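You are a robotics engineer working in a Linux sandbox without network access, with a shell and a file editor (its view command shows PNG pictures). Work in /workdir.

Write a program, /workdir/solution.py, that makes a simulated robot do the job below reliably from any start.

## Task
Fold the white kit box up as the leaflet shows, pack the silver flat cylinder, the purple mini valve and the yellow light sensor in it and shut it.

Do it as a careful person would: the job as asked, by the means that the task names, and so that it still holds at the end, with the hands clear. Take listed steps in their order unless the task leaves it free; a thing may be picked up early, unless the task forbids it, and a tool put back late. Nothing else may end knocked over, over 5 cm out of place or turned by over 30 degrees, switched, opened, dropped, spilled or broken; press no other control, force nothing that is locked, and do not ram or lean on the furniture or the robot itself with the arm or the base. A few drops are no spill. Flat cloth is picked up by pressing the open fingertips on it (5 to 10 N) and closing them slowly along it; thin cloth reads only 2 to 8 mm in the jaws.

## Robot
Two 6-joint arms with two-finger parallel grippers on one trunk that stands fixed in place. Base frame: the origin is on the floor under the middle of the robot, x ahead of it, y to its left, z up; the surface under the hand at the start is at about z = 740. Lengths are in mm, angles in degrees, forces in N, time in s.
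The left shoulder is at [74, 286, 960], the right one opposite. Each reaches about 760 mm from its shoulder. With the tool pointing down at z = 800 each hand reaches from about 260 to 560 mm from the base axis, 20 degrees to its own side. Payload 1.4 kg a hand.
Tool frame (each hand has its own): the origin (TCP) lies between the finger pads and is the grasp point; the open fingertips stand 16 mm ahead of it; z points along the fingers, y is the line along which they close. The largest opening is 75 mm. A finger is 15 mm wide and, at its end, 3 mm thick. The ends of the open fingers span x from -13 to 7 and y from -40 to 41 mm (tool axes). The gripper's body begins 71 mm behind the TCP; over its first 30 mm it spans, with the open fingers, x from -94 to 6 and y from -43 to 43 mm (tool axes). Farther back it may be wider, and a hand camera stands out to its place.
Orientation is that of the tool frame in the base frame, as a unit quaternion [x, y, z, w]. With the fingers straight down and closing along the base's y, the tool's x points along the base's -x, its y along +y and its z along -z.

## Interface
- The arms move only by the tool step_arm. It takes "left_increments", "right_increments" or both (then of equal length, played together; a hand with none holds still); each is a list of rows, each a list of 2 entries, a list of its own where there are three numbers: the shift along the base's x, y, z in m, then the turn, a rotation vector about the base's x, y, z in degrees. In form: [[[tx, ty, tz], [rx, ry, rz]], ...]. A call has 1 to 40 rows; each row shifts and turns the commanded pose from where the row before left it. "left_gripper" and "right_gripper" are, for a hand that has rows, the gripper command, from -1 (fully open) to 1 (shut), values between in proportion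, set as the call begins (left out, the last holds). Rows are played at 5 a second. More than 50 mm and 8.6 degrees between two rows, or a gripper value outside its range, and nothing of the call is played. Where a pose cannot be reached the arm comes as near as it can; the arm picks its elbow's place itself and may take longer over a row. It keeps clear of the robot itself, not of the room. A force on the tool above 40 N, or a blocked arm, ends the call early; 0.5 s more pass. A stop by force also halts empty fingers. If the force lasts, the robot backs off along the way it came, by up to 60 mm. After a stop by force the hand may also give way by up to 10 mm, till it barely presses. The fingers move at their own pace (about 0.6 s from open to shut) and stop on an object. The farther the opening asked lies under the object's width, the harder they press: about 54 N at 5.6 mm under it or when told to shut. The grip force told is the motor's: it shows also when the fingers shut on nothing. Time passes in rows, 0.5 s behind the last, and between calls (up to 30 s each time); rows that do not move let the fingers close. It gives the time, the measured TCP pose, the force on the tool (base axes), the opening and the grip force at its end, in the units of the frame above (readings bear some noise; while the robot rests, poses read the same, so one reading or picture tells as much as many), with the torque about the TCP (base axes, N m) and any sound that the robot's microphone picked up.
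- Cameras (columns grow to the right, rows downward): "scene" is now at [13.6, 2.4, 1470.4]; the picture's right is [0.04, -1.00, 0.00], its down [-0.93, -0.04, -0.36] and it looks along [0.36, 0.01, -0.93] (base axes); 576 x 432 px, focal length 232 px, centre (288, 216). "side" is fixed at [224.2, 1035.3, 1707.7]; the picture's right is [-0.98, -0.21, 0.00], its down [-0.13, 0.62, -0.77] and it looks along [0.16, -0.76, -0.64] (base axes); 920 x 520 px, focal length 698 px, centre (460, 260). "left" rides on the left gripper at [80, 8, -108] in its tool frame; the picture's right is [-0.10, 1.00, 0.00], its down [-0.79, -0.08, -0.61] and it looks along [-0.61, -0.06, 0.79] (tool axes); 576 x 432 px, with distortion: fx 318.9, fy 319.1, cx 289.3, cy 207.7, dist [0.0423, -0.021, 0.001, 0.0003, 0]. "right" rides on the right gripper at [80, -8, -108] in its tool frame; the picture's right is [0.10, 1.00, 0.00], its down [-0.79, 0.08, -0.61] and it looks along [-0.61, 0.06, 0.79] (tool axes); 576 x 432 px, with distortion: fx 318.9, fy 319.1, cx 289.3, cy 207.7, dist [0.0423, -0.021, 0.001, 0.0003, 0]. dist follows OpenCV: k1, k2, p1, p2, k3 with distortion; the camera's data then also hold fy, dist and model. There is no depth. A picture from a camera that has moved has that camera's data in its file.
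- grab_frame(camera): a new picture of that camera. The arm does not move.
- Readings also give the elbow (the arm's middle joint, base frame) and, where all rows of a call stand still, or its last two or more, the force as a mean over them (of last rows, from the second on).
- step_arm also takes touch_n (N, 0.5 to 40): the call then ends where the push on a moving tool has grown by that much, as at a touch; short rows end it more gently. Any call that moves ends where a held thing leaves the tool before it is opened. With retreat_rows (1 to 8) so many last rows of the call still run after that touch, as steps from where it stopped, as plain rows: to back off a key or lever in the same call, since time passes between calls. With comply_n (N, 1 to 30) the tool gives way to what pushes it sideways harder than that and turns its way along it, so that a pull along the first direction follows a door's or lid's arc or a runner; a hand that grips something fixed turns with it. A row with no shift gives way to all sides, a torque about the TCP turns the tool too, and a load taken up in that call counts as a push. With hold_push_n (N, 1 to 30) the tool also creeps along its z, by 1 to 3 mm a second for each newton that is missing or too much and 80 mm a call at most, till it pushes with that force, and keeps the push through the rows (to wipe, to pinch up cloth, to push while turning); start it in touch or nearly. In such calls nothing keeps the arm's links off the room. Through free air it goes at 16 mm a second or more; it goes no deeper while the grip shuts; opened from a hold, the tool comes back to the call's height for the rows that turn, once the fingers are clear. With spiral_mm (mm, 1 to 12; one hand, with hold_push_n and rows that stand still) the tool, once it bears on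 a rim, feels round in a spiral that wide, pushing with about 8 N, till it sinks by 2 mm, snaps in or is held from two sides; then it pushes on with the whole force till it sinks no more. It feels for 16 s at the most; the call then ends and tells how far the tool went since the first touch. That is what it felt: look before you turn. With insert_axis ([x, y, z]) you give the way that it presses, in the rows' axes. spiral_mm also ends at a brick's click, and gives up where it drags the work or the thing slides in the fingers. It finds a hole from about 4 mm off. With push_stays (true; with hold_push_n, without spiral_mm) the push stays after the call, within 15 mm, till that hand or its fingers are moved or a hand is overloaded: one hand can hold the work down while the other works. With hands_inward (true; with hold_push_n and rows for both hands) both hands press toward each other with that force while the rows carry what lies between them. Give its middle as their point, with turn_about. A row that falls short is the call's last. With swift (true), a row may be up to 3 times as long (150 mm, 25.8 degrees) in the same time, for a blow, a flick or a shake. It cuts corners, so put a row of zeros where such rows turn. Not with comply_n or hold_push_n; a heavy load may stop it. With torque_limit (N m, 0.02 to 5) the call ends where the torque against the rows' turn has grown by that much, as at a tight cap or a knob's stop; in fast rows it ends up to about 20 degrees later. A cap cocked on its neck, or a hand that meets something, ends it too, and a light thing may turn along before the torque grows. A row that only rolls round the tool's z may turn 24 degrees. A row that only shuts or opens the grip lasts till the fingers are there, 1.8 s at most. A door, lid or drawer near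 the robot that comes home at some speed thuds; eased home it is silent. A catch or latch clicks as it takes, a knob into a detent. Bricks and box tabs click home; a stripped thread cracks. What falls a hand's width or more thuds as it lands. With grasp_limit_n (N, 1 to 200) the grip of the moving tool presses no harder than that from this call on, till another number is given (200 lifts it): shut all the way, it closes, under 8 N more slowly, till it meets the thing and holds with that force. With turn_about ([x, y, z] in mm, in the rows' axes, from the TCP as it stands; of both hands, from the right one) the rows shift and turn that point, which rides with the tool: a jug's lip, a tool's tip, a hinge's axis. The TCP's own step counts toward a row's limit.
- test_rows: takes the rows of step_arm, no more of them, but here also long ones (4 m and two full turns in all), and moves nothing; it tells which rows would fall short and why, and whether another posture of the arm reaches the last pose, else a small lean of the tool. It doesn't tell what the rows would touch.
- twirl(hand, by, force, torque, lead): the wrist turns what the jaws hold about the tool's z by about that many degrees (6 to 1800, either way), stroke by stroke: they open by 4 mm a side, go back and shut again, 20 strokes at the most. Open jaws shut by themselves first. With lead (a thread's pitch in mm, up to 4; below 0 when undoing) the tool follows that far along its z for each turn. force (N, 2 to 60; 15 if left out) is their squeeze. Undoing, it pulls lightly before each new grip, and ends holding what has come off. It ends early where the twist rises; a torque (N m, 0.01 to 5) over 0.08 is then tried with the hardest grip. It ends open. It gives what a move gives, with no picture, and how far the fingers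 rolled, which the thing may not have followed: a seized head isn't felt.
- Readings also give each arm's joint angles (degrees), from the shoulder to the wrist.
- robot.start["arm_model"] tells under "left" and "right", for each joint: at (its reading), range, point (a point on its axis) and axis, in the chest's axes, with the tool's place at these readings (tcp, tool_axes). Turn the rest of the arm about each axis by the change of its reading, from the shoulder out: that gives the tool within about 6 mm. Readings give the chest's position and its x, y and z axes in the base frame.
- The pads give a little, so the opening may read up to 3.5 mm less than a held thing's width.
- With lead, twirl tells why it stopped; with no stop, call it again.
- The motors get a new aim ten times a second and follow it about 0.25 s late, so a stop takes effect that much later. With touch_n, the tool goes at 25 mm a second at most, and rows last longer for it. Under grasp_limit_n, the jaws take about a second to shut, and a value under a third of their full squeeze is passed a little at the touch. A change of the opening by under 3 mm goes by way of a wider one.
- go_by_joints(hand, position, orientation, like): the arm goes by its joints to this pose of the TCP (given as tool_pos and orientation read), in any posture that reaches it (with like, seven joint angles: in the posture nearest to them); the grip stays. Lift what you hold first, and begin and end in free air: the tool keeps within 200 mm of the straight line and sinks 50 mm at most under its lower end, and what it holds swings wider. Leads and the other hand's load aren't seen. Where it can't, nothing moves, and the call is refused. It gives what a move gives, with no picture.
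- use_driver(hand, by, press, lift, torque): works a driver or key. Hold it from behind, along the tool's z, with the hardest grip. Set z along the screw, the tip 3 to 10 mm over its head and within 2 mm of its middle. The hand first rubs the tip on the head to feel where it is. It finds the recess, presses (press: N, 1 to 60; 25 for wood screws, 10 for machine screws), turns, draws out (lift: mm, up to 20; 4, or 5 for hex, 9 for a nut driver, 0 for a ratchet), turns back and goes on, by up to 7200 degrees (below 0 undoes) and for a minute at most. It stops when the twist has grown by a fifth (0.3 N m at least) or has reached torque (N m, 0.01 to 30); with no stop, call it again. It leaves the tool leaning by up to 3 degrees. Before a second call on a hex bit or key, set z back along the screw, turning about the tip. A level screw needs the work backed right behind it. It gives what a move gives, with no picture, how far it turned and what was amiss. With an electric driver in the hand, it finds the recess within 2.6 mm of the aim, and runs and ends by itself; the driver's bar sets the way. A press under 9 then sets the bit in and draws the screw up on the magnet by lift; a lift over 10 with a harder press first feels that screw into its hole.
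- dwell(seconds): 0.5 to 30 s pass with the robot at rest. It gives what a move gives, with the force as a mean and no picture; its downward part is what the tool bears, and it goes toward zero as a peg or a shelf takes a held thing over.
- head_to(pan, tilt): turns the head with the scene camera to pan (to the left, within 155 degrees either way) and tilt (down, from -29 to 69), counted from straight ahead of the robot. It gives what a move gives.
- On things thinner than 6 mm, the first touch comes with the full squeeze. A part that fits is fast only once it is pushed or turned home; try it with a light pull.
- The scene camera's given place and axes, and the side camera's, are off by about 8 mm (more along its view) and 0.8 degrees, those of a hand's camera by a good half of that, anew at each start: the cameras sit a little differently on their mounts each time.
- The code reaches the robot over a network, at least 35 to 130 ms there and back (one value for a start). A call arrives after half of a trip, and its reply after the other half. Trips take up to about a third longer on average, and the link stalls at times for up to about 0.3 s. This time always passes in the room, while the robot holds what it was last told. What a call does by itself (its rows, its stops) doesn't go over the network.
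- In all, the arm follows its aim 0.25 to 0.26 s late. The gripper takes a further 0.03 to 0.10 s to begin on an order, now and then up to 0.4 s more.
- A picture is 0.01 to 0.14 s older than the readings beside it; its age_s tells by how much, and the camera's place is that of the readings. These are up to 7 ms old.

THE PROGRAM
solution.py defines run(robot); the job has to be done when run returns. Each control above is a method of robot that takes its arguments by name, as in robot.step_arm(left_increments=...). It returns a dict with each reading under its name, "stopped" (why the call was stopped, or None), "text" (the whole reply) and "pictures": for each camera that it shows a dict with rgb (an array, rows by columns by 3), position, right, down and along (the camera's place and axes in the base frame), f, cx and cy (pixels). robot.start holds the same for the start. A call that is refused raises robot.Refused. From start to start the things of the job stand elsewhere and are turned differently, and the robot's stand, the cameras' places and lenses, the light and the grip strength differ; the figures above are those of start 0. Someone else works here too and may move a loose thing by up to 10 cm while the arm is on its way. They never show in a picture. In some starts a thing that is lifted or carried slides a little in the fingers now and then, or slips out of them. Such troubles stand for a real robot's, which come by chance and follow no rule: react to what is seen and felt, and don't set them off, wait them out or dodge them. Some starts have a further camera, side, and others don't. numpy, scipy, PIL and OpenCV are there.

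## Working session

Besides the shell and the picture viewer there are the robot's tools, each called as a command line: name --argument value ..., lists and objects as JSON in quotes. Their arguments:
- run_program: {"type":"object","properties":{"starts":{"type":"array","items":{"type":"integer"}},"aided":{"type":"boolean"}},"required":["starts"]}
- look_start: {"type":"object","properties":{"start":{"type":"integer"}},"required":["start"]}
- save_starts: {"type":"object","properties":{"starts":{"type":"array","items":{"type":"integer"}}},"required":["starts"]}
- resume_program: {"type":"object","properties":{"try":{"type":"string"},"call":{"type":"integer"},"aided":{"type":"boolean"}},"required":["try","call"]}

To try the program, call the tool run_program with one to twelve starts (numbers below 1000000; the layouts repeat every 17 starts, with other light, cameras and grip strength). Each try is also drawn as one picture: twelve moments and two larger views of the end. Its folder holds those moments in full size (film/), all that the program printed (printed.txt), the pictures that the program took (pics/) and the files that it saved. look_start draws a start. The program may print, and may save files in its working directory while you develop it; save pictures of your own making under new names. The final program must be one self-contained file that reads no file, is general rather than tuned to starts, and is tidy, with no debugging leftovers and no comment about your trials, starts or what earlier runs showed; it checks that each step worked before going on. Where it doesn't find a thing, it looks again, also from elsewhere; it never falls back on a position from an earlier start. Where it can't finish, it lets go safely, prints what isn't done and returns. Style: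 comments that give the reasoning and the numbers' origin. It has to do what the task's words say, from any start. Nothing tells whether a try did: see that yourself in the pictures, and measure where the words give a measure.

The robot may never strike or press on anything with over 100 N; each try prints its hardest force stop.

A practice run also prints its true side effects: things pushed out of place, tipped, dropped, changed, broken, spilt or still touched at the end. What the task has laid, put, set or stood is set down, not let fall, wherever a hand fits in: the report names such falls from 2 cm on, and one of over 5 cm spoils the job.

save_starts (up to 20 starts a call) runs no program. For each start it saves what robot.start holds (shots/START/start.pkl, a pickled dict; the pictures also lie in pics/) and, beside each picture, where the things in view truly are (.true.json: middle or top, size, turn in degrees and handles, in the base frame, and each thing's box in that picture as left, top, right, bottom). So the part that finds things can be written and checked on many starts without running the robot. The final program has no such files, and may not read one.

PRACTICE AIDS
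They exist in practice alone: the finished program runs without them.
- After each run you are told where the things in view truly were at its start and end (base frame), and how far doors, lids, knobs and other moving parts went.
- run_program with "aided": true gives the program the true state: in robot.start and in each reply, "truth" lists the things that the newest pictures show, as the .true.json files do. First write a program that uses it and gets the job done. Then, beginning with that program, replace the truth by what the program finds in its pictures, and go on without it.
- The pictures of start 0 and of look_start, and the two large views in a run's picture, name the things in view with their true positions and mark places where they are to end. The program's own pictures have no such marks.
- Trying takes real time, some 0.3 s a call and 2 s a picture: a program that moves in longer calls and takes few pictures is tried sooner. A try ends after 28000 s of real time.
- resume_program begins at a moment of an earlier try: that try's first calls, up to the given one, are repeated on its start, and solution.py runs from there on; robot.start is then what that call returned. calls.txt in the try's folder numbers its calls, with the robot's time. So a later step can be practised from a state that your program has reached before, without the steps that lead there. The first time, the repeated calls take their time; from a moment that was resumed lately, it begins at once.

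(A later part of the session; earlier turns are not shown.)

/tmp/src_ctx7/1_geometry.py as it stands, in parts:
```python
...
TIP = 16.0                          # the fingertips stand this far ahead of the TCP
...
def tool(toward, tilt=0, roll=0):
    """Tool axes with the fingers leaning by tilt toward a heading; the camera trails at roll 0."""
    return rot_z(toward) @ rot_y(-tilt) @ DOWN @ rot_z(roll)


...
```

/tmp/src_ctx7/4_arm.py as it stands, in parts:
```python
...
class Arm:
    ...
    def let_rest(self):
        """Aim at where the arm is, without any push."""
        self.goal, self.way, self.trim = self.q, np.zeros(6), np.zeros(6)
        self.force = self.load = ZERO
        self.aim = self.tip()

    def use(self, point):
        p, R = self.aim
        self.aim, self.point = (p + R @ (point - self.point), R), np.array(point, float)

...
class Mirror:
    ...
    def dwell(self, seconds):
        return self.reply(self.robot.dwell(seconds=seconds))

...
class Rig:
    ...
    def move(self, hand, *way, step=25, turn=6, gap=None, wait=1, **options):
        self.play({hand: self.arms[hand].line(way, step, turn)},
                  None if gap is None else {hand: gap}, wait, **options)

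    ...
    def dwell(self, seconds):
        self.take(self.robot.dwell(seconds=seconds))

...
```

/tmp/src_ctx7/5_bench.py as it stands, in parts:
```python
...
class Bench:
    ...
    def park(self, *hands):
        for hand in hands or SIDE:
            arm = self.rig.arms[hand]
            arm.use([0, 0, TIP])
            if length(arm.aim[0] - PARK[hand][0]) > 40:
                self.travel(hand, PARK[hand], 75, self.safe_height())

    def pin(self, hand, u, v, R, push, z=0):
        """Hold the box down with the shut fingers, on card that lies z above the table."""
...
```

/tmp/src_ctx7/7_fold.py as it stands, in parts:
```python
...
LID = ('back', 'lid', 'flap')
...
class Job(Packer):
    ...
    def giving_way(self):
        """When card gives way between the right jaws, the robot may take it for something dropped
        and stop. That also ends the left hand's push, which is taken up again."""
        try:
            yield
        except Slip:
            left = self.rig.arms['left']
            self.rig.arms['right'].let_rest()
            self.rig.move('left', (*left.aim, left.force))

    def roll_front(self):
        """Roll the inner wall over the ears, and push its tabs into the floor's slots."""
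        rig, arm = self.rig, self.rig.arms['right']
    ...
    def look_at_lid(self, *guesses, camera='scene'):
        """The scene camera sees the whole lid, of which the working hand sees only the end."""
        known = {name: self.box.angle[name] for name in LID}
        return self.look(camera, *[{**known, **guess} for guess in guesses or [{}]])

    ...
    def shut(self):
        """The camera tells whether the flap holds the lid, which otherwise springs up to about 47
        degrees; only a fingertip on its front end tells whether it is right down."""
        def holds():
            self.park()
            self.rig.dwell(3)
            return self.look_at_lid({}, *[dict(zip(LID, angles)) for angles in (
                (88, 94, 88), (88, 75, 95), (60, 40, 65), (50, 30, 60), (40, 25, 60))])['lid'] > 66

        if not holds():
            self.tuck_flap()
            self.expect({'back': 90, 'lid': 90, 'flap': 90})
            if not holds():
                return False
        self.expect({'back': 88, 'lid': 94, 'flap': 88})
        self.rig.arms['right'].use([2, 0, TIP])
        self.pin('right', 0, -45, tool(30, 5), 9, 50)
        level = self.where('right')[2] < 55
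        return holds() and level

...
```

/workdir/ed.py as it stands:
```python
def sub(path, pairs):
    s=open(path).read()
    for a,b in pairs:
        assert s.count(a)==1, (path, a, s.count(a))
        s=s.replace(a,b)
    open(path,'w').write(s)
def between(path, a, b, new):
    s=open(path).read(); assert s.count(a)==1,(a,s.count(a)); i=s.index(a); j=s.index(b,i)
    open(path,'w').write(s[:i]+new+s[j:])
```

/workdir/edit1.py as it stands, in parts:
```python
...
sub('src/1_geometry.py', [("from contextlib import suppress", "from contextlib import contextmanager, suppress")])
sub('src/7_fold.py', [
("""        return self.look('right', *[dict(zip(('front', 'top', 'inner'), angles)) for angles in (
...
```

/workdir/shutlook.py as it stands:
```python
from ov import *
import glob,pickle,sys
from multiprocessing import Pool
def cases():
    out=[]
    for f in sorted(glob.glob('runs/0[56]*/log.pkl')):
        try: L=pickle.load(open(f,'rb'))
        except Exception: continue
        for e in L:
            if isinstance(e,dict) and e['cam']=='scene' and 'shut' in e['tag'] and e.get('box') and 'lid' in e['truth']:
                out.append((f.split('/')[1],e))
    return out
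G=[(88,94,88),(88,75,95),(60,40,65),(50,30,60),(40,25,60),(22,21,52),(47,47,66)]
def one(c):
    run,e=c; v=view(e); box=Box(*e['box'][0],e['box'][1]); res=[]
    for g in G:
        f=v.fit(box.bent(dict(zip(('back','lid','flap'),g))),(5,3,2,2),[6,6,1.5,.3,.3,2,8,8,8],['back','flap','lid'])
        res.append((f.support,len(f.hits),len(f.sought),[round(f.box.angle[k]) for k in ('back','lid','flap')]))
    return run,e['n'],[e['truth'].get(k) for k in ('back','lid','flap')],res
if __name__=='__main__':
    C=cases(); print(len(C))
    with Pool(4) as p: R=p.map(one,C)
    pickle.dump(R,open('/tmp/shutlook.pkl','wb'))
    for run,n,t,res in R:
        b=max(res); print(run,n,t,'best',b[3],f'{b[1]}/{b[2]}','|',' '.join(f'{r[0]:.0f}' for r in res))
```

```bash
cd /workdir && export OMP_NUM_THREADS=1 && sed -i "s/ and 'lid' in e\['truth'\]//; s/runs\/0\[56\]\*/runs\/06[5-7]*/; s/return run,e\['n'\],/return run,(e['n'],e['tag'][-4:]),/" shutlook.py && sed -i 's/with Pool(4) as p: R=p.map(one,C)/R=list(map(one,C))/' shutlook.py && time python3 shutlook.py
```

```text
81
065_start29 (487, '2057') [None, None, None] best [20, 18, 53] 405/644 | -5 -18 -13 -29 -34 180 -28
065_start29 (526, '2062') [None, None, None] best [87, 98, 88] 168/353 | 44 13 21 -58 -114 -100 -47
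065_start35 (517, '2057') [None, None, None] best [21, 16, 54] 368/531 | 54 32 16 8 -0 182 16
065_start35 (561, '2062') [None, None, None] best [88, 97, 88] 253/386 | 118 53 -4 -13 -69 -55 -15
065_start37 (518, '2057') [None, None, None] best [21, 19, 54] 351/500 | 45 32 22 17 -6 176 10
065_start37 (557, '2062') [None, None, None] best [89, 84, 95] 269/366 | 89 141 26 17 6 -4 4
065_start37 (559, '2057') [None, None, None] best [90, 83, 95] 264/369 | 128 135 70 18 12 -10 5
065_start37 (569, '2062') [None, None, None] best [90, 84, 95] 262/366 | 98 134 69 15 13 -5 10
065_start37 (571, '2057') [None, None, None] best [90, 83, 95] 258/366 | 82 130 74 17 14 -6 5
065_start37 (579, '2062') [None, None, None] best [90, 84, 95] 257/365 | 89 129 31 13 11 -8 0
065_start37 (581, '2057') [None, None, None] best [90, 83, 95] 255/365 | 79 127 34 14 11 -7 4
065_start37 (592, '2062') [None, None, None] best [90, 83, 95] 253/368 | 84 124 72 8 4 -14 0
065_start44 (472, '2057') [None, None, None] best [23, 17, 53] 379/598 | 10 7 -13 7 -7 170 -12
065_start44 (508, '2062') [None, None, None] best [88, 97, 88] 158/350 | 36 5 27 -65 -114 -108 -51
066_start51 (476, '2312') [None, None, None] best [23, 19, 53] 371/630 | 20 10 -12 10 -21 150 -12
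066_start51 (515, '2312') [None, None, None] best [90, 96, 88] 175/354 | 51 17 17 -66 -71 -108 -53
066_start52 (505, '2312') [None, None, None] best [21, 21, 53] 377/599 | 25 -6 -4 -3 -41 167 -6
066_start52 (542, '2312') [None, None, None] best [88, 97, 88] 225/391 | 88 17 32 -59 -108 -94 -41
066_start53 (534, '2312') [None, None, None] best [21, 18, 54] 384/586 | 27 2 -6 -21 -36 179 5
066_start53 (573, '2312') [None, None, None] best [91, 94, 88] 175/344 | 55 25 -39 -57 -112 -98 -45
066_start54 (480, '2312') [None, None, None] best [18, 22, 54] 345/499 | 46 52 34 19 9 170 25
066_start54 (524, '2312') [None, None, None] best [88, 96, 88] 250/379 | 117 54 9 9 -38 29 1
066_start55 (486, '2312') [None, None, None] best [23, 22, 54] 425/582 | 73 75 7 51 17 221 46
066_start55 (526, '2312') [None, None, None] best [92, 75, 95] 162/283 | 55 63 -1 -6 -50 -51 -3
066_start55 (528, '2312') [None, None, None] best [92, 76, 95] 156/289 | 51 55 19 -18 -52 -51 -0
066_start55 (538, '2312') [None, None, None] best [91, 76, 95] 161/287 | 59 61 56 -2 -55 -51 -3
066_start55 (540, '2312') [None, None, None] best [83, 81, 95] 242/387 | 59 107 49 -8 -61 -54 -6
066_start55 (548, '2312') [None, None, None] best [91, 95, 88] 164/293 | 61 61 59 -17 -52 -52 -1
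066_start56 (478, '2312') [None, None, None] best [21, 20, 55] 355/603 | 3 7 -10 1 -16 144 -10
066_start56 (523, '2312') [None, None, None] best [90, 82, 95] 168/334 | 29 51 17 -51 -56 -91 -51
066_start59 (474, '2312') [None, None, None] best [23, 18, 54] 344/553 | 1 2 -7 -6 -24 150 -4
066_start59 (522, '2312') [None, None, None] best [46, 46, 67] 251/453 | 33 30 80 36 -52 -60 92
066_start59 (524, '2312') [None, None, None] best [46, 46, 67] 255/453 | 25 31 73 47 -58 -69 96
066_start59 (568, '2312') [None, None, None] best [46, 47, 70] 251/452 | 10 34 91 50 -55 -66 93
066_start59 (570, '2312') [None, None, None] best [46, 46, 71] 260/452 | 12 35 70 40 -55 -66 102
066_start59 (610, '2312') [None, None, None] best [91, 85, 95] 208/367 | 38 80 -14 -36 -36 -70 -34
066_start61 (434, '2312') [None, None, None] best [22, 19, 51] 455/635 | 38 33 20 35 19 233 22
066_start61 (474, '2312') [None, None, None] best [85, 81, 95] 211/381 | 31 78 -18 -25 -78 -71 -26
066_start62 (478, '2312') [None, None, None] best [25, 19, 52] 366/604 | 43 50 10 13 13 155 35
066_start62 (520, '2312') [None, None, None] best [87, 97, 88] 256/397 | 117 53 -13 11 6 25 -9
067_start63 (496, '2106') [None, None, None] best [21, 17, 55] 360/591 | -9 -16 -22 -16 -26 153 -27
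067_start63 (534, '2109') [None, None, None] best [94, 77, 95] 108/292 | 5 6 -21 -64 -119 -105 -52
067_start63 (542, '2115') [None, None, None] best [87, 84, 95] 186/400 | 6 46 -24 -69 -68 -108 -53
067_start64 (505, '2106') [None, None, None] best [20, 22, 51] 413/620 | 11 16 -7 4 -6 196 16
067_start64 (547, '2109') [None, None, None] best [86, 81, 96] 268/428 | 41 118 -11 -18 -72 -58 -21
067_start64 (557, '2115') [None, None, None] best [93, 81, 95] 165/317 | 46 54 35 -13 -12 -51 -11
067_start65 (498, '2106') [None, None, None] best [22, 24, 53] 383/633 | 50 52 28 38 7 161 30
067_start65 (542, '2109') [None, None, None] best [81, 82, 95] 158/346 | 10 37 -18 -49 -43 -93 -24
067_start65 (553, '2115') [None, None, None] best [81, 16, 65] 167/434 | 12 11 15 -43 -71 -93 -26
067_start65 (555, '2106') [None, None, None] best [81, 82, 95] 156/348 | 25 34 -27 -45 -71 -90 -26
067_start65 (566, '2115') [None, None, None] best [91, 96, 88] 224/415 | 79 8 24 -46 -66 -91 -25
067_start66 (552, '2106') [None, None, None] best [23, 23, 54] 382/577 | 56 63 33 19 9 180 27
067_start66 (596, '2109') [None, None, None] best [82, 81, 95] 235/383 | 47 101 -21 -21 -75 -61 -21
067_start66 (607, '2115') [None, None, None] best [82, 81, 95] 235/383 | 56 101 36 -5 -20 -60 -20
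067_start67 (496, '2106') [None, None, None] best [22, 18, 55] 409/603 | 37 24 8 19 -3 198 36
067_start67 (536, '2109') [None, None, None] best [95, 78, 95] 164/276 | 62 67 -2 -9 -60 -47 -12
067_start67 (546, '2115') [None, None, None] best [90, 95, 88] 209/385 | 74 67 -5 -11 -64 -50 -15
067_start68 (461, '2106') [None, None, None] best [21, 20, 54] 394/605 | 18 -6 6 -4 -14 182 21
067_start68 (507, '2109') [None, None, None] best [87, 84, 96] 253/442 | 34 98 -21 -21 -80 -65 -30
067_start68 (516, '2115') [None, None, None] best [89, 95, 88] 181/391 | 44 40 -14 -27 -27 -68 -27
067_start69 (469, '2106') [None, None, None] best [23, 18, 54] 390/643 | -1 10 3 -10 -36 165 -2
067_start69 (504, '2109') [None, None, None] best [91, 94, 88] 209/386 | 74 22 -33 -52 -100 -86 -37
067_start69 (512, '2115') [None, None, None] best [86, 29, 64] 189/414 | 27 25 44 -48 -47 -83 -32
067_start69 (514, '2106') [None, None, None] best [94, 91, 88] 137/288 | 36 27 -29 -46 -44 -82 -31
067_start69 (566, '2106') [None, None, None] best [84, 79, 95] 106/329 | -40 -9 -92 -128 -172 -132 -95
067_start69 (574, '2115') [None, None, None] best [89, 79, 95] 117/329 | -11 2 -31 -65 -126 -98 -92
067_start70 (512, '2106') [None, None, None] best [19, 20, 54] 374/641 | 10 -18 -5 -30 -49 150 -29
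067_start70 (549, '2109') [None, None, None] best [88, 98, 88] 197/399 | 57 28 -27 -60 -115 -100 -38
067_start70 (560, '2115') [None, None, None] best [87, 92, 88] 216/394 | 78 61 -26 -64 -60 -97 -28
067_start71 (485, '2106') [None, None, None] best [23, 19, 51] 412/594 | 56 33 26 36 22 204 35
067_start71 (522, '2109') [None, None, None] best [88, 94, 88] 235/393 | 97 83 24 11 -7 8 3
067_start71 (531, '2115') [None, None, None] best [86, 86, 95] 255/386 | 61 120 21 13 9 25 20
067_start72 (475, '2106') [None, None, None] best [23, 21, 54] 418/608 | 68 70 9 64 27 205 45
067_start72 (515, '2109') [None, None, None] best [93, 93, 88] 200/390 | 64 56 48 -1 -42 -50 -1
067_start72 (523, '2115') [None, None, None] best [91, 94, 88] 203/398 | 64 62 46 -13 -45 -48 -1
067_start73 (484, '2106') [None, None, None] best [20, 21, 56] 373/631 | 21 -9 -8 -28 -45 152 -5
067_start73 (527, '2109') [None, None, None] best [90, 96, 88] 165/355 | 41 29 -19 -59 -112 -98 -31
067_start73 (538, '2115') [None, None, None] best [90, 96, 88] 170/355 | 46 24 1 -62 -61 -102 -35
067_start74 (542, '2106') [None, None, None] best [21, 18, 53] 378/597 | -0 3 -15 -5 2 169 24
067_start74 (584, '2109') [None, None, None] best [88, 83, 95] 210/384 | 38 76 23 -49 -98 -101 -7
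067_start74 (595, '2115') [None, None, None] best [89, 83, 95] 213/386 | 34 78 -10 -54 -98 -98 -7
real	0m21.116s
user	0m20.811s
sys	0m0.292s
```

```bash
cd /workdir && for s in 63 65 74; do echo == $s; awk -v a=16 -v b=16 '/^STEP/{on=($2>=a && $2<=b)} on' runs/067_start$s/log.txt | cut -c1-230 | head -24; done; echo == 66; awk -v a=14 -v b=14 '/^STEP/{on=($2>=a && $2<=b)} on' runs/067_start66/log.txt | cut -c1-330
```

```text
== 63
STEP 16 roll_front call 300
 301 roll_front/look_at_front:1813 r[-13 -166 129] e[-3 -1 -1] F[0 1 0] g55 
 302 LOOK right d [0.3 -0.5 -0.2] err [-1.9 -1.7 -0.6] front=43(44) inner=0(1) top=42(41) 182/216 
 303 roll_front/travel:1828 r[-10 -138 110] e[0 0 -1] F[0 0 -1] g55 
 304 roll_front:1829 r[-11 -135 75] e[-1 1 -1] F[0 0 -1] g55 
 305 roll_front:1830 r[-10 -46 73] e[0 1 -3] F[0 1 -2] g55 inner=3 top=59 front=88
 306 roll_front:1832 r[-11 -37 47] e[-1 2 -3] F[0 -1 -6] g55 top=89 inner=10 front=90 front_ear+=96 side+=90
 307 roll_front:1837 r[-11 -92 36] e[-1 2 -2] F[0 0 -5] g54 top=98 inner=14 front_ear+=94 side-=90
 308 roll_front:1837 r[-11 -83 31] e[-1 2 -2] F[0 -1 -6] g45 inner=20 side+=92
 309 roll_front:1837 r[-11 -81 25] e[-1 4 5] F[0 0 -14] g34 inner=39 NOTE ['stopped in row 4 (right hand): the held thing left the tool; the commanded pose is now the measured one']
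 310 roll_front/giving_way:1836 l[-8 60 0] e[-7 -2 -3] F[1 1 -23] g0 front_ear+=92
 311 roll_front:1837 r[-10 -84 3] e[0 1 -7] F[0 0 -3] g28 inner=58 front_ear-=91
 312 roll_front:1843 r[-10 -84 6] e[0 1 -4] F[0 0 1] g9 box=(367,-64,0,2) inner=110 top=70 front_ear+=90 side+=88
 313 roll_front:1845 r[-10 -84 8] e[0 1 -2] F[0 0 0] g12 box=(367,-64,0,1)
 314 roll_front:1846 r[-11 -89 14] e[-1 -3 2] F[0 0 -1] g20 
 315 roll_front:1856 r[-10 -83 26] e[0 -3 2] F[0 0 -2] g20 
 316 roll_front:1859 r[-11 -83 25] e[-1 -3 1] F[0 1 0] g20 
 317 roll_front:1859 r[-12 -83 23] e[-2 -3 -1] F[0 1 0] g20 
 318 roll_front:1859 r[-6 -80 26] e[4 0 2] F[0 1 -4] g20 
 319 roll_front:1861 r[-6 -79 25] e[4 1 1] F[0 1 -2] g9 
 320 roll_front:1866 r[-7 -80 24] e[3 0 10] F[0 1 -24] g9 top=73 inner=107
 321 roll_front:1867 r[-7 -79 26] e[1 0 1] F[0 0 1] g9 
 322 roll_front:1856 r[-10 -79 27] e[0 1 3] F[0 1 0] g20 top=75 inner=104
 323 roll_front:1859 r[-10 -81 26] e[0 -1 2] F[-1 1 -6] g20 
== 65
STEP 16 roll_front call 303
 304 roll_front/look_at_front:1813 r[-12 -163 130] e[-2 2 0] F[1 0 1] g55 
 305 LOOK right d [0.4 -0.3 -0.1] err [0. 2.8 -0.7] front=43(45) inner=1(1) top=41(40) 204/249 
 306 roll_front/travel:1828 r[-10 -138 111] e[0 0 -1] F[0 0 -1] g55 
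 307 roll_front:1829 r[-10 -136 77] e[0 0 0] F[0 0 -2] g55 
 308 roll_front:1830 r[-12 -48 72] e[-2 -1 -4] F[0 1 -2] g55 inner=3 top=56 front=90 front_ear+=94
 309 roll_front:1832 r[-13 -40 47] e[-3 -1 -2] F[0 -1 -5] g55 top=86 inner=10 front_ear+=97 side+=89
 310 roll_front:1837 r[-12 -93 37] e[-2 1 -1] F[0 0 -6] g53 top=97 inner=12 front_ear+=95 side-=90 side+=91
 311 roll_front:1837 r[-13 -86 32] e[-3 -1 -1] F[0 0 -5] g44 top=99 inner=18
 312 roll_front:1837 r[-13 -84 29] e[-3 1 9] F[1 1 -16] g32 box=(377,-68,1,1) inner=38 front_ear+=93 NOTE ['stopped in row 4 (left hand): the held thing left the tool; the commanded pose is now the measured one']
 313 roll_front/giving_way:1836 l[1 65 0] e[1 3 -3] F[0 1 -21] g0 
 314 roll_front:1837 r[-12 -85 3] e[-2 0 -7] F[0 0 -4] g30 box=(377,-68,0,1) inner=56 top=97 front_ear-=90 front_ear+=90
 315 roll_front:1843 r[-12 -86 6] e[-2 -1 -4] F[1 0 -1] g8 box=(377,-68,1,1) inner=109 top=71 side+=88 side-=88
 316 roll_front:1845 r[-11 -85 9] e[-1 0 -1] F[1 0 0] g12 inner=102 top=77
 317 roll_front:1846 r[-12 -85 12] e[-2 1 0] F[1 0 0] g21 
 318 roll_front:1856 r[-11 -79 24] e[-1 1 0] F[0 0 0] g21 box=(377,-68,0,1) top=79 inner=100
 319 roll_front:1861 r[-11 -81 24] e[-1 -1 0] F[1 0 3] g9 box=(377,-68,1,2) inner=102
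 320 roll_front:1866 r[-12 -78 21] e[-2 2 7] F[1 0 -22] g9 box=(377,-68,1,1) inner=100 NOTE ['heard: click, click']
 321 roll_front:1867 r[-11 -80 25] e[1 -1 4] F[0 1 -1] g9 box=(377,-68,1,2) back=1
 322 roll_front:1870 r[-12 -79 25] e[0 -1 4] F[1 0 2] g24 box=(377,-68,1,1)
 323 roll_front/rise:1871 r[-12 -80 100] e[-1 -1 0] F[0 1 0] g24 
DONE 16 roll_front
== 74
STEP 16 roll_front call 324
 325 roll_front/look_at_front:1813 r[-12 -164 128] e[-2 1 -2] F[0 0 1] g55 
 326 LOOK right d [0.2 0.5 -0. ] err [-0.4 0.1 -0.3] front=42(44) inner=1(1) top=42(41) 172/208 
 327 roll_front/travel:1828 r[-10 -139 109] e[0 0 -2] F[0 0 -1] g55 
 328 roll_front:1829 r[-11 -137 74] e[-1 0 -3] F[0 0 0] g55 box=(375,-65,-1,1)
 329 roll_front:1830 r[-11 -50 72] e[-1 -3 -4] F[0 1 -1] g55 inner=3 top=58 front=89
 330 roll_front:1832 r[-11 -41 44] e[-1 -2 -6] F[0 -1 -3] g55 top=90 inner=10 front=91 front_ear+=96 side-=89 side+=90
 331 roll_front:1837 r[-12 -94 34] e[-2 0 -4] F[0 0 -4] g53 top=98 inner=15 front_ear+=92
 332 roll_front:1837 r[-12 -84 28] e[-2 1 -5] F[0 0 -5] g44 inner=22
 333 roll_front:1837 r[-12 -85 19] e[-2 0 -1] F[0 0 -9] g30 inner=48 NOTE ['stopped in row 5 (right hand): the held thing left the tool; the commanded pose is now the measured one']
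 334 roll_front/giving_way:1836 l[1 55 10] e[3 -6 12] F[3 -6 -36] g0 NOTE ['stopped in row 4 (left hand): the arm was blocked; the commanded pose is now the measured one']
Beginning the step anew: stopped in row 4 (left hand): the arm was blocked; the commanded pose is now the measured one.
 335 let_go:2195 r[-12 -83 18] e[-1 3 0] F[0 -1 -1] g46 inner=40 front=88 top=96 front_ear-=90 front_ear+=90
 336 let_go:2197 r[-13 -86 72] e[-2 -1 -1] F[0 0 2] g46 inner=24 top=56 front=52 front_ear+=88 side-=87 side+=85
 337 let_go/park:2198 l[-14 66 114] e[-9 7 -16] F[-1 2 5] g0 
 339 let_go/park:2198 l[-280 634 230] e[1 0 0] F[0 0 0] g74 
 340 let_go/park:2198 r[-12 -71 128] e[-2 -1 -2] F[0 0 2] g46 
 342 let_go/park:2198 r[-253 -523 234] e[1 -5 4] F[0 0 -2] g75 
STEP 16 roll_front call 343
 344 roll_front/pin_for_front:1812 r[-1 -192 126] e[-1 -2 -4] F[0 0 0] g75 
 345 roll_front/pin_for_front:1812 l[-2 62 88] e[-2 0 -2] F[0 0 1] g0 
 346 roll_front/pin_for_front:1812 l[-1 64 12] e[-1 2 -2] F[0 0 0] g0 
 347 roll_front/pin_for_front:1812 l[1 63 14] e[1 1 0] F[0 0 1] g0 
 348 roll_front/pin_for_front:1812 l[1 63 14] e[1 1 0] F[0 0 2] g0 
== 66
STEP 14 loosen_front call 321
 322 loosen_front/pin_for_front:1738 l[-61 80 99] e[-2 3 -1] F[1 0 1] g36 
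 323 loosen_front/pin_for_front:1738 r[-35 -105 101] e[-2 1 1] F[0 -1 1] g0 box=(369,-65,0,2)
 324 loosen_front/pin_for_front:1738 r[-4 -188 130] e[-4 2 0] F[1 -1 2] g0 
 325 loosen_front/pin_for_front:1738 l[-5 62 88] e[-5 0 -2] F[0 1 3] g0 
 326 loosen_front/pin_for_front:1738 l[-4 63 13] e[-4 1 -1] F[0 0 2] g0 
 327 loosen_front/pin_for_front:1738 l[-5 63 11] e[-5 1 -3] F[0 0 3] g0 
 328 loosen_front/pin_for_front:1738 l[0 62 13] e[0 0 -1] F[0 1 4] g0 
 329 loosen_front/pin_for_front:1738 l[3 61 5] e[3 -1 2] F[-1 1 -20] g0 box=(369,-65,0,1)
 330 loosen_front/travel:1748 r[-15 -194 90] e[-5 1 0] F[1 0 1] g20 
 331 LOOK right d [-2.6 -0.7 -0.3] err [-1.5 2.1 -0.4] front=1(0) 207/244 
 332 loosen_front:1751 r[-16 -194 21] e[-6 1 -1] F[0 0 0] g20 
 333 loosen_front:1752 r[-13 -194 21] e[-3 1 -1] F[1 0 1] g20 
 334 loosen_front:1752 r[-11 -194 21] e[-1 1 -1] F[1 -1 2] g20 
 335 loosen_front:1753 r[-6 -197 1] e[4 -3 -1] F[0 0 -3] g20 
 336 loosen_front:1754 r[-10 -188 1] e[0 -4 -1] F[-1 9 -2] g20 NOTE ['stopped in row 5 (left hand): the force on the tool passed its limit at 40 N (the readings are from after the stop); the commanded pose is now the measured one']
Beginning the step anew: stopped in row 5 (left hand): the force on the tool passed its limit at 40 N (the readings are from after the stop); the commanded pose is now the measured one.
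 337 let_go:2195 r[-10 -181 8] e[1 4 6] F[-1 1 -4] g36 
 338 let_go:2197 r[-8 -228 40] e[3 -3 -1] F[0 1 -1] g36 
 339 let_go/park:2198 l[-1 68 121] e[-5 8 -9] F[0 0 2] g0 
 341 let_go/park:2198 l[-262 637 230] e[1 0 0] F[0 0 1] g75 
 342 let_go/park:2198 r[-8 -221 129] e[2 -4 -1] F[0 0 -1] g36 
 344 let_go/park:2198 r[-256 -513 230] e[-1 2 0] F[0 0 2] g75 
STEP 14 loosen_front call 345
 346 loosen_front/pin_for_front:1738 r[-3 -191 127] e[-3 -1 -3] F[0 0 0] g75 
 347 loosen_front/pin_for_front:1738 l[-2 65 87] e[-2 3 -3] F[0 0 0] g0 
 348 loosen_front/pin_for_front:1738 l[-1 65 13] e[-1 3 -1] F[0 -1 -1] g0 
 349 loosen_front/pin_for_front:1738 l[2 63 14] e[2 1 0] F[0 -1 -1] g0 
 350 loosen_front/pin_for_front:1738 l[0 63 14] e[0 1 0] F[0 0 2] g0 
 351 loosen_front/pin_for_front:1738 l[1 64 3] e[1 2 0] F[-1 0 -23] g0 
 352 loosen_front/travel:1748 r[-13 -194 87] e[-3 1 -3] F[1 0 1] g43 
 353 LOOK right d [-0.2 -0.4 0.1] err [-1.5 2. -0.3] front=0(0) 195/246 
 354 loosen_front:1751 r[-12 -196 21] e[-2 -1 -1] F[0 0 0] g20 
 355 loosen_front:1752 r[-9 -197 20] e[1 -2 -2] F[0 0 0] g20 
 356 loosen_front:1752 r[-10 -196 20] e[0 -1 -2] F[0 1 0] g20 
 357 loosen_front:1752 r[-10 -196 21] e[0 -1 -1] F[0 1 -1] g20 
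 358 loosen_front:1753 r[-15 -194 1] e[-5 0 -1] F[0 0 -4] g20 
 359 loosen_front:1754 r[-11 -182 2] e[-1 2 0] F[0 6 0] g20 
 360 loosen_front:1756 r[-11 -180 18] e[0 0 -1] F[-1 8 0] g20 inner=4 top=5 front=5
 361 loosen_front:1757 r[-11 -151 71] e[0 0 -3] F[0 5 -2] g20 inner=12 top=13 front=32
 362 loosen_front:1758 r[-12 -175 37] e[-1 -1 -3] F[0 1 0] g20 inner=3 top=4 front=17
 363 loosen_front:1759 r[-8 -196 89] e[2 -1 -1] F[-1 1 -1] g20 inner=1 top=1 front=12
 364 LOOK right d [1.5 1.5 0. ] err [-0. 3.6 -0.3] front=13(12) 182/215 
DONE 14 loosen_front
```

```bash
cd /workdir && grep -n -B14 -A12 "passed its limit" runs/067_start65/log.txt | cut -c1-260; echo; awk -v a=25 -v b=25 '/^STEP/{on=($2>=a && $2<=b)} on' runs/067_start73/log.txt | cut -c1-200 | tail -42
```

```text
479- 447 pack:1521 l[-1 -1 79] e[-1 -1 -6] F[0 1 4] g75 
480- 448 PART yellow light sensor [408.8 -108.1 108. ] (412, -116, 106, 12)
481-DONE 23 pack['yellow light sensor']
482-STEP 24 pack['silver flat cylinder'] call 448
483- 449 pack/locate:1488 l[-17 34 206] e[-1 -2 -5] F[0 1 2] g75 
484- 450 pack/locate:1488 l[-96 738 229] e[0 -4 -1] F[0 0 2] g75 
485- 451 PART silver flat cylinder [359. -357. 339.] (369, -363, 169, 9)
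486- 452 pack/pick:1511 r[-119 -224 53] e[-1 1 -2] F[0 0 0] g74 
487- 453 PART silver flat cylinder [359. -359. 348.] (369, -363, 169, 9)
488- 454 pack/pick:1511 r[-122 -226 30] e[-3 1 -2] F[0 0 0] g60 
489- 455 pack/pick:1511 r[-119 -226 32] e[0 1 0] F[0 0 1] g60 
490- 456 pack/pick:1511 r[-122 -225 -1] e[-2 1 -1] F[0 0 -4] g60 
491- 457 pack/pick:1511 r[-121 -226 4] e[-2 1 0] F[0 0 0] g60 
492- 458 pack/pick:1511 r[-121 -226 4] e[-2 1 0] F[0 0 2] g36 cylinder=(369,-362,169,10)
493: 459 pack/pick:1511 r[-118 -227 23] e[2 -1 -1] F[0 0 1] g36 cylinder=(372,-362,168,9) NOTE ['stopped in row 4 (left hand): the force on the tool passed its limit at 40 N (the readings are from after the stop); the commanded pose is now the measured one']
494:Beginning the step anew: stopped in row 4 (left hand): the force on the tool passed its limit at 40 N (the readings are from after the stop); the commanded pose is now the measured one.
495- 460 let_go/put:2188 r[-121 -225 209] e[-3 2 -3] F[0 0 5] g36 
496- 462 let_go/put:2188 r[-121 -228 53] e[-2 -1 -1] F[0 1 -1] g36 
497- 463 let_go/put:2188 r[-121 -227 31] e[-1 -1 -1] F[0 0 0] g36 
498- 464 let_go/put:2188 r[-121 -225 31] e[-2 2 -1] F[1 0 2] g36 
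499- 465 let_go/put:2188 r[-120 -227 32] e[-1 -1 1] F[0 0 1] g36 
500- 466 let_go/put:2188 r[-122 -223 16] e[-3 3 13] F[1 -1 -13] g36 cylinder=(372,-360,168,12,'tilt',7)
501- 467 let_go/put:2188 r[-119 -224 16] e[0 3 -1] F[0 0 3] g46 cylinder=(373,-357,167,9)
502- 468 let_go/put:2188 r[-120 -224 59] e[-1 3 -1] F[0 0 1] g46 
503- 469 let_go:2195 r[-119 -224 61] e[0 3 1] F[0 0 2] g62 
504- 470 let_go:2197 r[-120 -223 113] e[-1 3 -2] F[0 0 3] g62 
505- 471 let_go/park:2198 r[-119 -224 210] e[0 3 -1] F[0 0 2] g62 
506- 472 let_go/park:2198 r[-420 -370 235] e[0 -6 5] F[0 0 -5] g74 

 497 shut/tuck_flap:2107 l[10 11 90] e[0 -3 0] F[0 0 -3] g0 lid=62
 498 shut/tuck_flap:2107 r[-2 -103 157] e[-2 2 -3] F[0 0 2] g60 
 499 shut/tuck_flap:2107 r[0 -97 122] e[0 4 -3] F[0 0 -1] g60 
 500 shut/tuck_flap:2107 r[-3 -98 123] e[-3 3 -2] F[0 -1 0] g60 
 501 shut/tuck_flap:2107 r[2 -101 126] e[2 0 1] F[0 -1 -2] g60 
 502 shut/tuck_flap:2107 r[0 -100 125] e[0 1 0] F[0 0 2] g60 
 503 shut/tuck_flap:2107 r[0 -99 101] e[0 0 -1] F[0 0 -1] g60 box=(413,-102,17,1) lid=65
 504 shut/tuck_flap:2107 l[-3 121 87] e[-3 1 -3] F[0 1 2] g0 
 505 shut/tuck_flap:2107 l[-1 124 47] e[-1 4 -3] F[0 -2 -2] g50 
 506 shut/tuck_flap:2107 l[0 99 14] e[0 3 -2] F[0 -2 -2] g50 
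 507 shut/tuck_flap:2107 l[0 94 18] e[0 -2 2] F[0 0 1] g50 
 508 shut/tuck_flap:2107 l[0 94 16] e[0 -2 0] F[0 1 0] g50 
 509 shut/tuck_flap:2107 l[1 87 11] e[1 -1 0] F[0 -1 -1] g50 
 510 shut/tuck_flap:2107 l[-1 87 7] e[-1 -1 0] F[0 -2 -15] g50 
 511 shut/tuck_flap:2107 r[0 -83 87] e[0 3 -2] F[0 0 -2] g60 back=88 lid=71
 512 shut/tuck_flap:2107 r[1 -54 82] e[1 8 -2] F[0 7 -4] g61 box=(414,-101,18,1) cylinder=(375,-122,-72,12) valve=(455,-88,107,12) sensor=(419,-105,-73,12) back=86 flap=115
 513 shut/tuck_flap:2107 r[1 -57 62] e[1 8 3] F[0 8 -4] g61 lid=80 back_ear+=89 back_ear-=89
 514 shut/tuck_flap:2107 r[1 -57 67] e[0 4 9] F[0 2 -12] g61 lid=78
 515 shut/tuck_flap:2107 r[2 5 64] e[1 1 -3] F[0 -3 -2] g75 back=90 flap=101 lid=80
 516 shut/tuck_flap:2107 r[2 8 66] e[0 4 5] F[0 -2 -8] g75 lid=78 flap=97
 517 shut/tuck_flap:2107 r[2 10 63] e[0 6 12] F[0 0 -16] g75 sensor=(418,-105,-73,12) back=86 lid=84 flap=95
 518 shut/tuck_flap:2107 r[3 9 62] e[1 5 11] F[-1 1 -21] g75 valve=(455,-87,107,12)
 519 shut/tuck_flap:2107 r[3 10 57] e[1 5 6] F[0 0 -21] g75 box=(414,-100,18,1) cylinder=(375,-121,-72,12) lid=88 flap=90
 520 shut/tuck_flap:2107 r[1 7 116] e[-1 3 -4] F[0 0 1] g75 back=88 back_ear+=91 lid=94 flap=86
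 521 shut/tuck_flap:2107 l[2 90 118] e[2 2 -2] F[0 0 0] g50 box=(415,-102,18,1) cylinder=(376,-123,-72,12) valve=(455,-89,107,12) sensor=(419,-106,-73,12)
 522 shut/park:2109 l[3 93 131] e[3 1 1] F[-1 0 1] g50 
 523 shut/park:2109 l[-94 736 229] e[0 -2 -1] F[0 0 3] g75 side+=90
 524 shut/park:2109 r[1 -29 127] e[-1 4 -3] F[0 0 0] g75 
 525 shut/park:2109 r[-424 -361 229] e[3 5 -1] F[0 0 2] g75 
 527 LOOK scene d [4.3 -3.6 0. ] err [1.2 -4.7 -1.2] back=88(None) flap=90(None) lid=96(None) 191/398 
 528 shut/pin:2113 r[2 -43 90] e[2 2 0] F[0 0 -1] g0 
 529 shut/pin:2113 r[1 -43 64] e[1 2 0] F[0 0 -1] g0 
 530 shut/pin:2113 r[-1 -44 62] e[-1 1 -2] F[-1 0 -4] g0 
 531 shut/pin:2113 r[-3 -43 63] e[-3 2 -1] F[0 -1 0] g0 
 532 shut/pin:2113 r[-3 -45 63] e[-3 0 -1] F[1 0 0] g0 
 533 shut/pin:2113 r[-4 -44 45] e[-4 1 -8] F[0 -1 -7] g0 
 534 shut/pin:2113 r[-3 -44 45] e[-3 1 2] F[1 -1 -16] g0 
 535 shut/park:2115 r[1 -43 128] e[-1 1 -2] F[0 -1 1] g0 
 536 shut/park:2115 r[-427 -356 230] e[3 5 0] F[0 0 3] g75 
 538 LOOK scene d [-0.3 0.9 -0.2] err [0.9 -3.8 -1.4] back=90(None) flap=88(None) lid=96(None) 170/355 
DONE 25 shut
END 538 {'box': (415, -102, 18, 1), 'cylinder': (376, -123, -72, 12), 'valve': (455, -89, 107, 12), 'sensor': (419, -106, -73, 12)}
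```

```bash
cd /workdir && python3 - <<'EOF'
from ed import *
sub('src/7_fold.py',[
("""            left = self.rig.arms['left']
            self.rig.arms['right'].let_rest()
            self.rig.move('left', (*left.aim, left.force))
""","""            left = self.rig.arms['left']
            pressing = (*left.aim, left.force)
            for arm in self.rig.arms.values():
                arm.let_rest()
            self.rig.move('left', pressing, step=4)
"""),
("""        \"\"\"The camera tells whether the flap holds the lid, which otherwise springs up to about 47
        degrees; only a fingertip on its front end tells whether it is right down.\"\"\"
        def holds():
            self.park()
            self.rig.dwell(3)
            return self.look_at_lid({}, *[dict(zip(LID, angles)) for angles in (
                (88, 94, 88), (88, 75, 95), (60, 40, 65), (50, 30, 60), (40, 25, 60))])['lid'] > 66
""","""        \"\"\"The camera tells whether the flap holds: if not, back wall and lid both spring back
        to 47 degrees or less. Only a fingertip on the lid tells whether it is right down.\"\"\"
        def holds():
            self.park()
            self.rig.dwell(3)
            return self.look_at_lid({}, *[dict(zip(LID, angles)) for angles in (
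                (88, 94, 88), (88, 75, 95), (47, 47, 66), (35, 35, 60), (22, 21, 52))])['back'] > 70
"""),
("""        self.rig.arms['right'].use([2, 0, TIP])
        self.pin('right', 0, -45, tool(30, 5), 9, 50)
""","""        self.pin('right', 0, -45, tool(30, 5), 9, 50)
"""),
])
EOF
awk 'length>100{print FILENAME":"FNR": "length": "$0}' src/*.py
```

```text
src/2_box.py:66: 103:                 beyond = [i for i, other in enumerate(NAMES) if other != name and cv2.pointPolygonTest(
src/3_vision.py:90: 101:         x, y = np.meshgrid(centre[0] + line[half:-half], centre[1] + line[half:-half], indexing='ij')
src/3_vision.py:112: 101:         fit = self.fit(Box(*place, angles), (6, 4, 3), [10, 10, 0.01, 0.01, 0.01, 4], own_pivot=True)
src/3_vision.py:150: 102:             score = 1.0 * (filtered(own, cv2.MORPH_CLOSE, 16) | coil & (colour == 'purple')) - foreign
src/3_vision.py:158: 105:             return self.find_plain((long, wide, high), centre, reach, allowed, ignore) if plain else None
src/3_vision.py:159: 109:         return self.search(score * ~ignore, solids, rough[:2], 18, rough[2] + np.arange(-24, 25, 3), 1, 6)[0]
src/3_vision.py:229: 102:             slope = np.transpose([(misses(change + d) - miss) * 20 for d in np.eye(len(change)) / 20])
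src/4_arm.py:50: 104:         self.load = np.linalg.lstsq(self.lag_per_newton(q) * trust[:, None], lag * trust, rcond=None)[0]
src/5_bench.py:41: 101:         """The pose lifted to a height, and drawn toward the shoulder if it is out of reach there."""
src/5_bench.py:96: 101:         self.rig.move(hand, self.at([u, v, z + 2], R), self.at([u, v, z + 3], R, -push * UP), step=4)
src/5_bench.py:128: 102:         for head, reach, turn in zip(HEAD_POSES, (150, 300, 300, 300, 300), (45, 180, 180, 180, 180)):
src/5_bench.py:191: 105:                                     (30, 20, 14, 10, 6, 4, 3), [20, 20, 20, 5, 5, 5]) for turn in turns),
src/5_bench.py:219: 105:             return np.hstack([arm.misfit(errors, lies) for arm, errors in zip(arms, (z[:n], z[n:2 * n]))]
src/5_bench.py:240: 107:                 room = min(min(self.room(hand, p + 8 * UP, R, 0), self.rig.arms[hand].room(p + 60 * UP, R),
src/6_parts.py:66: 110:         p, gap = np.r_[place[:2], TABLE + GRIP_HEIGHT + CARD * self.in_tray(place)], PARTS[name][1][1] + spare
src/6_parts.py:77: 101:         free = [u for u in SLOTS if u not in [at for part, at in self.slots.items() if part != name]]
src/6_parts.py:167: 108:         return any(Box(*(self.box.place + t * way), self.box.angle).distance(p[None]) < 38 + 25 * t + margin
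src/6_parts.py:179: 105:         spots = [np.array([x, y * SIDE[hand]]) for x in range(200, 540, 20) for y in range(260, 640, 20)]
src/6_parts.py:190: 104:                     and leans <= {grip[1] for grip in self.grips(hand, name, np.r_[spot, toward], 24)}):
src/6_parts.py:191: 106:                 by_lid = self.tray_done() and self.box.distance(np.linspace(origin, p, 8) + 70 * UP) < 130
src/7_fold.py:52: 103:         side, and the right one lifts the whole blank by its opposite edge, a lever five times as long.
src/7_fold.py:70: 103:         rig.move('right', to([148, -20, 2] + 3 * down), to([148, -20, 2] + 2 * down, 4 * down), step=5)
src/7_fold.py:96: 102:             return self.at([-91.5, -45, 0] + (48.5 + short) * along, R, lift * across - press * along)
src/7_fold.py:178: 103:             return self.look(hand, {name: EAR_ANGLES, side: self.box.angle[side] - np.r_[0, 14]})[name]
src/7_fold.py:207: 101:         """Lift the inner wall's free end by friction, so that the front wall stays off the table."""
src/7_fold.py:234: 101:         """With a finger under it, bring the front wall up against the ears and bend its top over."""
src/7_fold.py:250: 103:         rig.move('right', edge([start, 0, 0], 40, 0), edge([30, 6, 6], 32, 2), edge([45, 7, 7], 25, 2),
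src/7_fold.py:252: 106:         rig.move('right', face([90, 20, 14], 3.5), face([90, 35, 25], 4), face([90, 50, 40], 4.5), step=6)
src/7_fold.py:299: 101:             # The inner finger lays the inner wall level; the outer one comes down outside the front.
src/7_fold.py:303: 101:             rig.move('right', face(start, 10, 0), face(bent(72, 7), 10, 1), face(bent(90, 19), 8, 2),
src/7_fold.py:307: 108:             for gap, v, z, push in ((53, -94, 38, 5), (44, -85, 33, 5), (30, -85, 20, 9), (30, -85, 10, 7)):
src/7_fold.py:333: 101:                 # The double wall is 9 mm thick; if it reads more, the tabs stand short of the slots.
src/7_fold.py:366: 102:         """Slide the tray by its front wall to where the left hand reaches both of the lid's wings."""
src/7_fold.py:386: 101:         """Take the flap between the fingers and bring the back wall up square with the lid on it."""
src/7_fold.py:420: 103:         rig.move('left', *[under(angles) for angles in np.linspace(start, raised, 4)], step=12, gap=40)
src/7_fold.py:426: 107:             way = ((35, 22, -8), (50, 24, -17), (60, 25, -25), (70, 27, -33), (80, 28, -41), (91, 30, -50))
src/7_fold.py:435: 109:         return self.look_at_lid({}, {'back': (0, 20, 30, 40, 50), 'lid': (10, 24), 'flap': -17})['back'] > 22
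src/7_fold.py:490: 106:         return self.look_at_lid({'back': (15, 25, 35), 'lid': (12, 24), 'flap': (52, start)})['flap'] > 35
src/7_fold.py:501: 103:             p, R = self.box.bent({'back': back, 'lid': lid}).spot('lid', [10, 129.6 + r, -3.5 - short])
src/7_fold.py:509: 107:         way = ((45, 14, 97, 1.3), (55, 16, 90, 1.5), (65, 17, 82, 1.7), (78, 20, 76, 2), (90, 24, 75, 2.3))
src/7_fold.py:510: 110:         rig.move('left', to(*start, 110), *[to(*each) for each in way if sum(each[:2]) > sum(start)], step=12)
src/7_fold.py:511: 110:         rig.move('left', to(90, 32, 76, 2.7), to(90, 40, 77, 3), to(90, 48, 78, 3), to(90, 54, 78, 3), step=6)
src/7_fold.py:514: 105:         rig.move('right', (p, R), (p + self.box.R @ [0, -40, 25], R), (p + self.box.R @ [0, -60, 70], R))
src/7_fold.py:542: 107:         rig.move('left', self.at([0, 88, 7.5], R, -4 * UP), self.at([0, 88, 7.5], R, [0, -2, -15]), step=4)
src/7_fold.py:546: 102:         rig.move('right', to(-78, 87, 4, 2.2, 3), to(-70, 85, 7, 2.8, 2), to(-61, 84, 9, 3.3), step=3)
src/7_fold.py:551: 103:         rig.move('right', (hinge + turn @ (p - hinge), turn @ R, turn @ right.force), step=3, turn=1.5)
src/7_fold.py:553: 102:         # back, or it draws the flap out again; so the hand pulls against its inner finger's friction.
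src/7_fold.py:611: 103:         self.lid_place = best(np.array(list(product((404, 401, 398), [-103], [16]))), [[203, 175, 90]])
```

```bash
cd /workdir && cat dry.py; cat build; cp -r src /tmp/src_pretidy
```

```text
"""dry run on a perfect robot: python3 dry.py START [x y yaw [x y yaw]] ; margins per step"""
import glob,sys,pickle,inspect,traceback,os
for _f in sorted(glob.glob('/workdir/src/[1-9]*.py')): exec(compile(open(_f).read(),_f,'exec'))
RV=rotation; exec(open('/workdir/meet.py').read()); CAP=np.load('/workdir/v/caps.npy')
np.set_printoptions(precision=1,suppress=True,linewidth=200)
ST=int(sys.argv[1]); ARG=list(map(float,sys.argv[2:])); V=os.environ.get('V')
start=pickle.load(open(f'shots/{ST}/start.pkl','rb'))
e=pickle.load(open(f'runs/054_start{ST if os.path.exists(f"runs/054_start{ST}") else 0}/log.pkl','rb'))[0][0]
T={t['name']:t for t in e['reply']['truth']}; k=T['white kit box']; tr=Box(*k['centre'][:2],k['yaw']); v=View(e['reply']['pictures']['scene'])
f=v.fit(tr,(12,8,5,3),[8,8,10,.8,.8,.8]); Q=tr.R@f.box.R.T; v.p,v.R=tr.p+Q@(v.p-f.box.p),Q@v.R; TB=Table(v,tr)
WHERE={n:np.r_[T[n]['centre'][:2],T[n]['yaw']] for n in PARTS}
if abs(k['yaw'])>90:
    tr=Box(tr.p[0],-tr.p[1],wrap(180-k['yaw'])); TB.far=np.roll(TB.far[::-1],1); TB.inland=np.roll(TB.inland[:,::-1],1,1); WHERE={n:p*[1,-1,-1] for n,p in WHERE.items()}
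LIM=dict(joint=3,arms=12,plate=28,leaf=26,table=4)
class Fake:
    Refused=KeyError
    def __init__(s): s.start=start; s.t=0; s.gap={h:75 for h in SIDE}; s.n=0
    def reply(s):
        r=dict(stopped=None,text='heard: click' if job.box and job.box.angle['inner']>80 else ''); s.n+=1
        for h,a in job.rig.arms.items():
            q=a.goal; p,R,_=forward(h,q); r.update({h+'_tool_pos':p,h+'_orientation':Rotation.from_matrix(R).as_quat(),h+'_joint angles':np.insert(q,2,0),h+'_finger_gap':s.gap[h]})
        return r
    def dwell(s,seconds): s.t+=seconds; return s.reply()
    def head_to(s,**k): return s.reply()
    def step_arm(s,**k):
        for h in SIDE:
            if h+'_gripper' in k: s.gap[h]=max((1-k[h+'_gripper'])*37.5,{45:25,12:9,25:9,40:2}.get(k.get('grasp_limit_n'),0))
        s.t+=len(k.get('left_increments') or k['right_increments'])*.2+.7; return s.reply()
F=Fake(); job=Job(F); E=[float(x) for x in os.environ.get('E','0 0 0').split()]
for _a in job.rig.arms.values(): _a.set_errors(np.r_[0,0,0,E,4*E[0],np.zeros(8)])
REC={h:[] for h in SIDE}; M={}; HIT={}
_lead=Arm.lead
def lead(s,q,force): c=_lead(s,q,force); REC[s.hand].append((q,force,c)); return c
Arm.lead=lead
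def where():
    f=inspect.currentframe().f_back; n=[]
    while f:
        if f.f_code.co_name in dir(Job) and f.f_code.co_name!='attempt': n.append(f'{f.f_code.co_name}:{f.f_lineno}')
        f=f.f_back
    return '/'.join(n[::-1][:2])
_play=Rig.play; LAST={}
def play(s,plans,gaps_=None,*a,**k):
    g0=dict(F.gap); _play(s,plans,gaps_,*a,**k); w=where()
    def note(key,val,x=''):
        if val<M.get(key,(999,))[0]: M[key]=(val,w+' '+str(x))
    for i in range(max(map(len,REC.values()))):
        for h in SIDE:
            if REC[h]: LAST[h]=REC[h][min(i,len(REC[h])-1)]
            elif h not in LAST: LAST[h]=(s.arms[h].q,ZERO,s.arms[h].q)
        G=gaps(*[links(h,LAST[h][2]) for h in SIDE],CAP); note('arms',G.min(),(i,G.argmin(),G.shape))
        for h in plans:
            q,force,c=LAST[h]; note('joint',min((q-JOINT_RANGE[:,0]).min(),(JOINT_RANGE[:,1]-q).min()),np.minimum(q-JOINT_RANGE[:,0],JOINT_RANGE[:,1]-q).argmin())
            H=hand_points(round(F.gap[h] if i>2 else g0[h])); p,R,_=forward(h,c); P=H@R.T+p
            d=np.hypot(np.hypot(np.maximum(P[:,0]-160,0),np.maximum(abs(P[:,2]-841)-25,0)),np.maximum(abs(P[:,1])-435,0)); note('plate',d.min(),H[d.argmin()].astype(int))
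            p,R=s.arms[h].true_pose(q,force); P=H@R.T+p
            d=np.interp(P[:,1],TB.YS,TB.far)+.45*(P[:,2]-TABLE)-P[:,0]; note('leaf',d.min(),job.box and job.box.local(P[d.argmin()]).round()); note('table',P[:,2].min()-TABLE)
            if job.box:
                if not force.any(): P=np.vstack([P]+[p+R@[x,y*(F.gap[h]/2+1),z] for x in(-4,5) for y in(-1,1) for z in(4,15)]*('travel' in w or 'park' in w))
                for name,Rp,pp,(nn,o) in zip(NAMES,*job.box.frames(),HULLS):
                    X=(P-pp)@Rp
                    if ((abs(X[:,2])<5)&((X[:,:2]@nn.T-o).max(1)<2)).any(): HIT.setdefault(h[0]+':'+name.replace(' ',''),w)
    for h in SIDE: REC[h].clear()
    if V: print('   ',w,*[f'{h[0]}{np.round(job.box.local(s.arms[h].aim[0]) if job.box else 0)} z{np.round(job.box.R.T@s.arms[h].aim[1][:,2]*10) if job.box else 0} q{np.round(s.arms[h].goal)}' for h in plans])
Rig.play=play
def begin(s): s.park(); s.box,s.table=tr,TB; return True
Job.begin=begin; Bench.find_box=lambda s:s.park(); Bench.scene=lambda s,*a:None
def calibrate(s,poses):
    for h in ('right','left'):
        P=poses(h); print('   sights',h,len(P))
        for p in P: s.travel(h,p,75,70)
        s.park(h)
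    return True
Bench.calibrate=calibrate
LOOKS={}
def look(s,camera,*g):
    step=where().split(':')[0]; H={n for x in g for n in x}; key=(step,CUR[0]); k=LOOKS[key]=LOOKS.get(key,0)+1; a={}
    if step.startswith('loosen') and k==2: a={n:{'front':13,'lid':6,'back':1,'flap':0}.get(n,11) for n in H}
    if step=='fold_side' and k==2: a={n:87 for n in H}
    if step=='fold_ear' and k==2: a={n:90 for n in H if 'ear' in n}
    if step=='raise_front': a=dict(front=42,top=44,inner=1)
    if step=='raise_lid': a=dict(back=33,lid=15,flap=-17)
    if step=='fold_wing': a={n:90 for n in H if 'wing' in n}
    if step=='shut' and k==2: a=dict(back=88,lid=94,flap=88)
    if step=='fold_flap': a=dict(back=25,flap=52)
    s.box=s.box.bent(a); return s.box.angle
CUR=[0]
Bench.look=look
Packer.locate=lambda s,name,view=None:(s.park(),WHERE[name])[1]; Packer.spy=lambda s,h,name,near,reach:WHERE[name]
_put=Packer.put
def put(s,p,R,h): n=s.held[1]; WHERE[n]=np.r_[p[:2],heading(R[:,0])]; print('   put',n,WHERE[n],'tilt',s.held[2]); _put(s,p,R,h)
Packer.put=put
_pull=Packer.drag
def pull(s,h,n,p): _pull(s,h,n,p); WHERE[n]=np.r_[s.rig.arms[h].aim[0][:2],p[2]]; print('   pulled',n,WHERE[n])
Packer.drag=pull
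_choose=Job.choose_places
def choose(s):
    t=time.time(); _choose(s)
    if ARG: s.work_place=np.array(ARG[:3])
    if ARG[3:]: s.lid_place=np.array(ARG[3:6])
    print('places',s.work_place,s.lid_place,'edge',TB.edge,'far',TB.far.min(),'box',s.box.place,{n[:3]:p for n,p in WHERE.items()},round(time.time()-t,1))
Job.choose_places=choose
import time
if __name__=='__main__':
 for what,step,args,tries in job.steps():
    CUR[0]+=1
    for _ in range(tries):
        try: ok=step(*args)
        except Setback as e: ok=True; print('SETBACK',e,[f'{x.name}:{x.lineno}' for x in traceback.extract_tb(e.__traceback__)[1:3]]); [REC[h].clear() for h in SIDE]; job.let_go()
        if ok: break
    else: print('never done')
    print(f'{step.__name__}{args if step.__name__!="calibrate" else ""}'[:26].ljust(26),*[f'{k} {v:.0f}'+(f'!({w})' if v<LIM[k] else '') for k,(v,w) in M.items() if v<LIM[k]+25 or k=='joint'],*[f'{k}({w})' for k,w in HIT.items()]); M.clear(); HIT.clear()
 job.let_go(); print('time',round(F.t),'calls',F.n)
#!/bin/bash
# build [dev [stop_at [run_dir step]]]
cd /workdir
if [ "$1" != dev ]; then cat src/[1-9]*.py > solution.py
else ( cat src/[1-9]*.py | sed 's/^def run(robot):/def _run(robot, job):/; /^    job = Job(robot)$/d'; cat hooks.py; echo "STOP_AT = ${2:-99}"; [ -n "$X" ] && cat $X
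  if [ -n "$3" ]; then echo "RESUME = '$(base64 -w0 runs/$3/ck_$4.pkl)'"; grep -m1 "^STEP $4 " runs/$3/log.txt >&2; else echo "RESUME = None"; fi ) > solution.py
fi
python3 -m py_compile solution.py && python3 -m pyflakes solution.py 2>/dev/null | head
```

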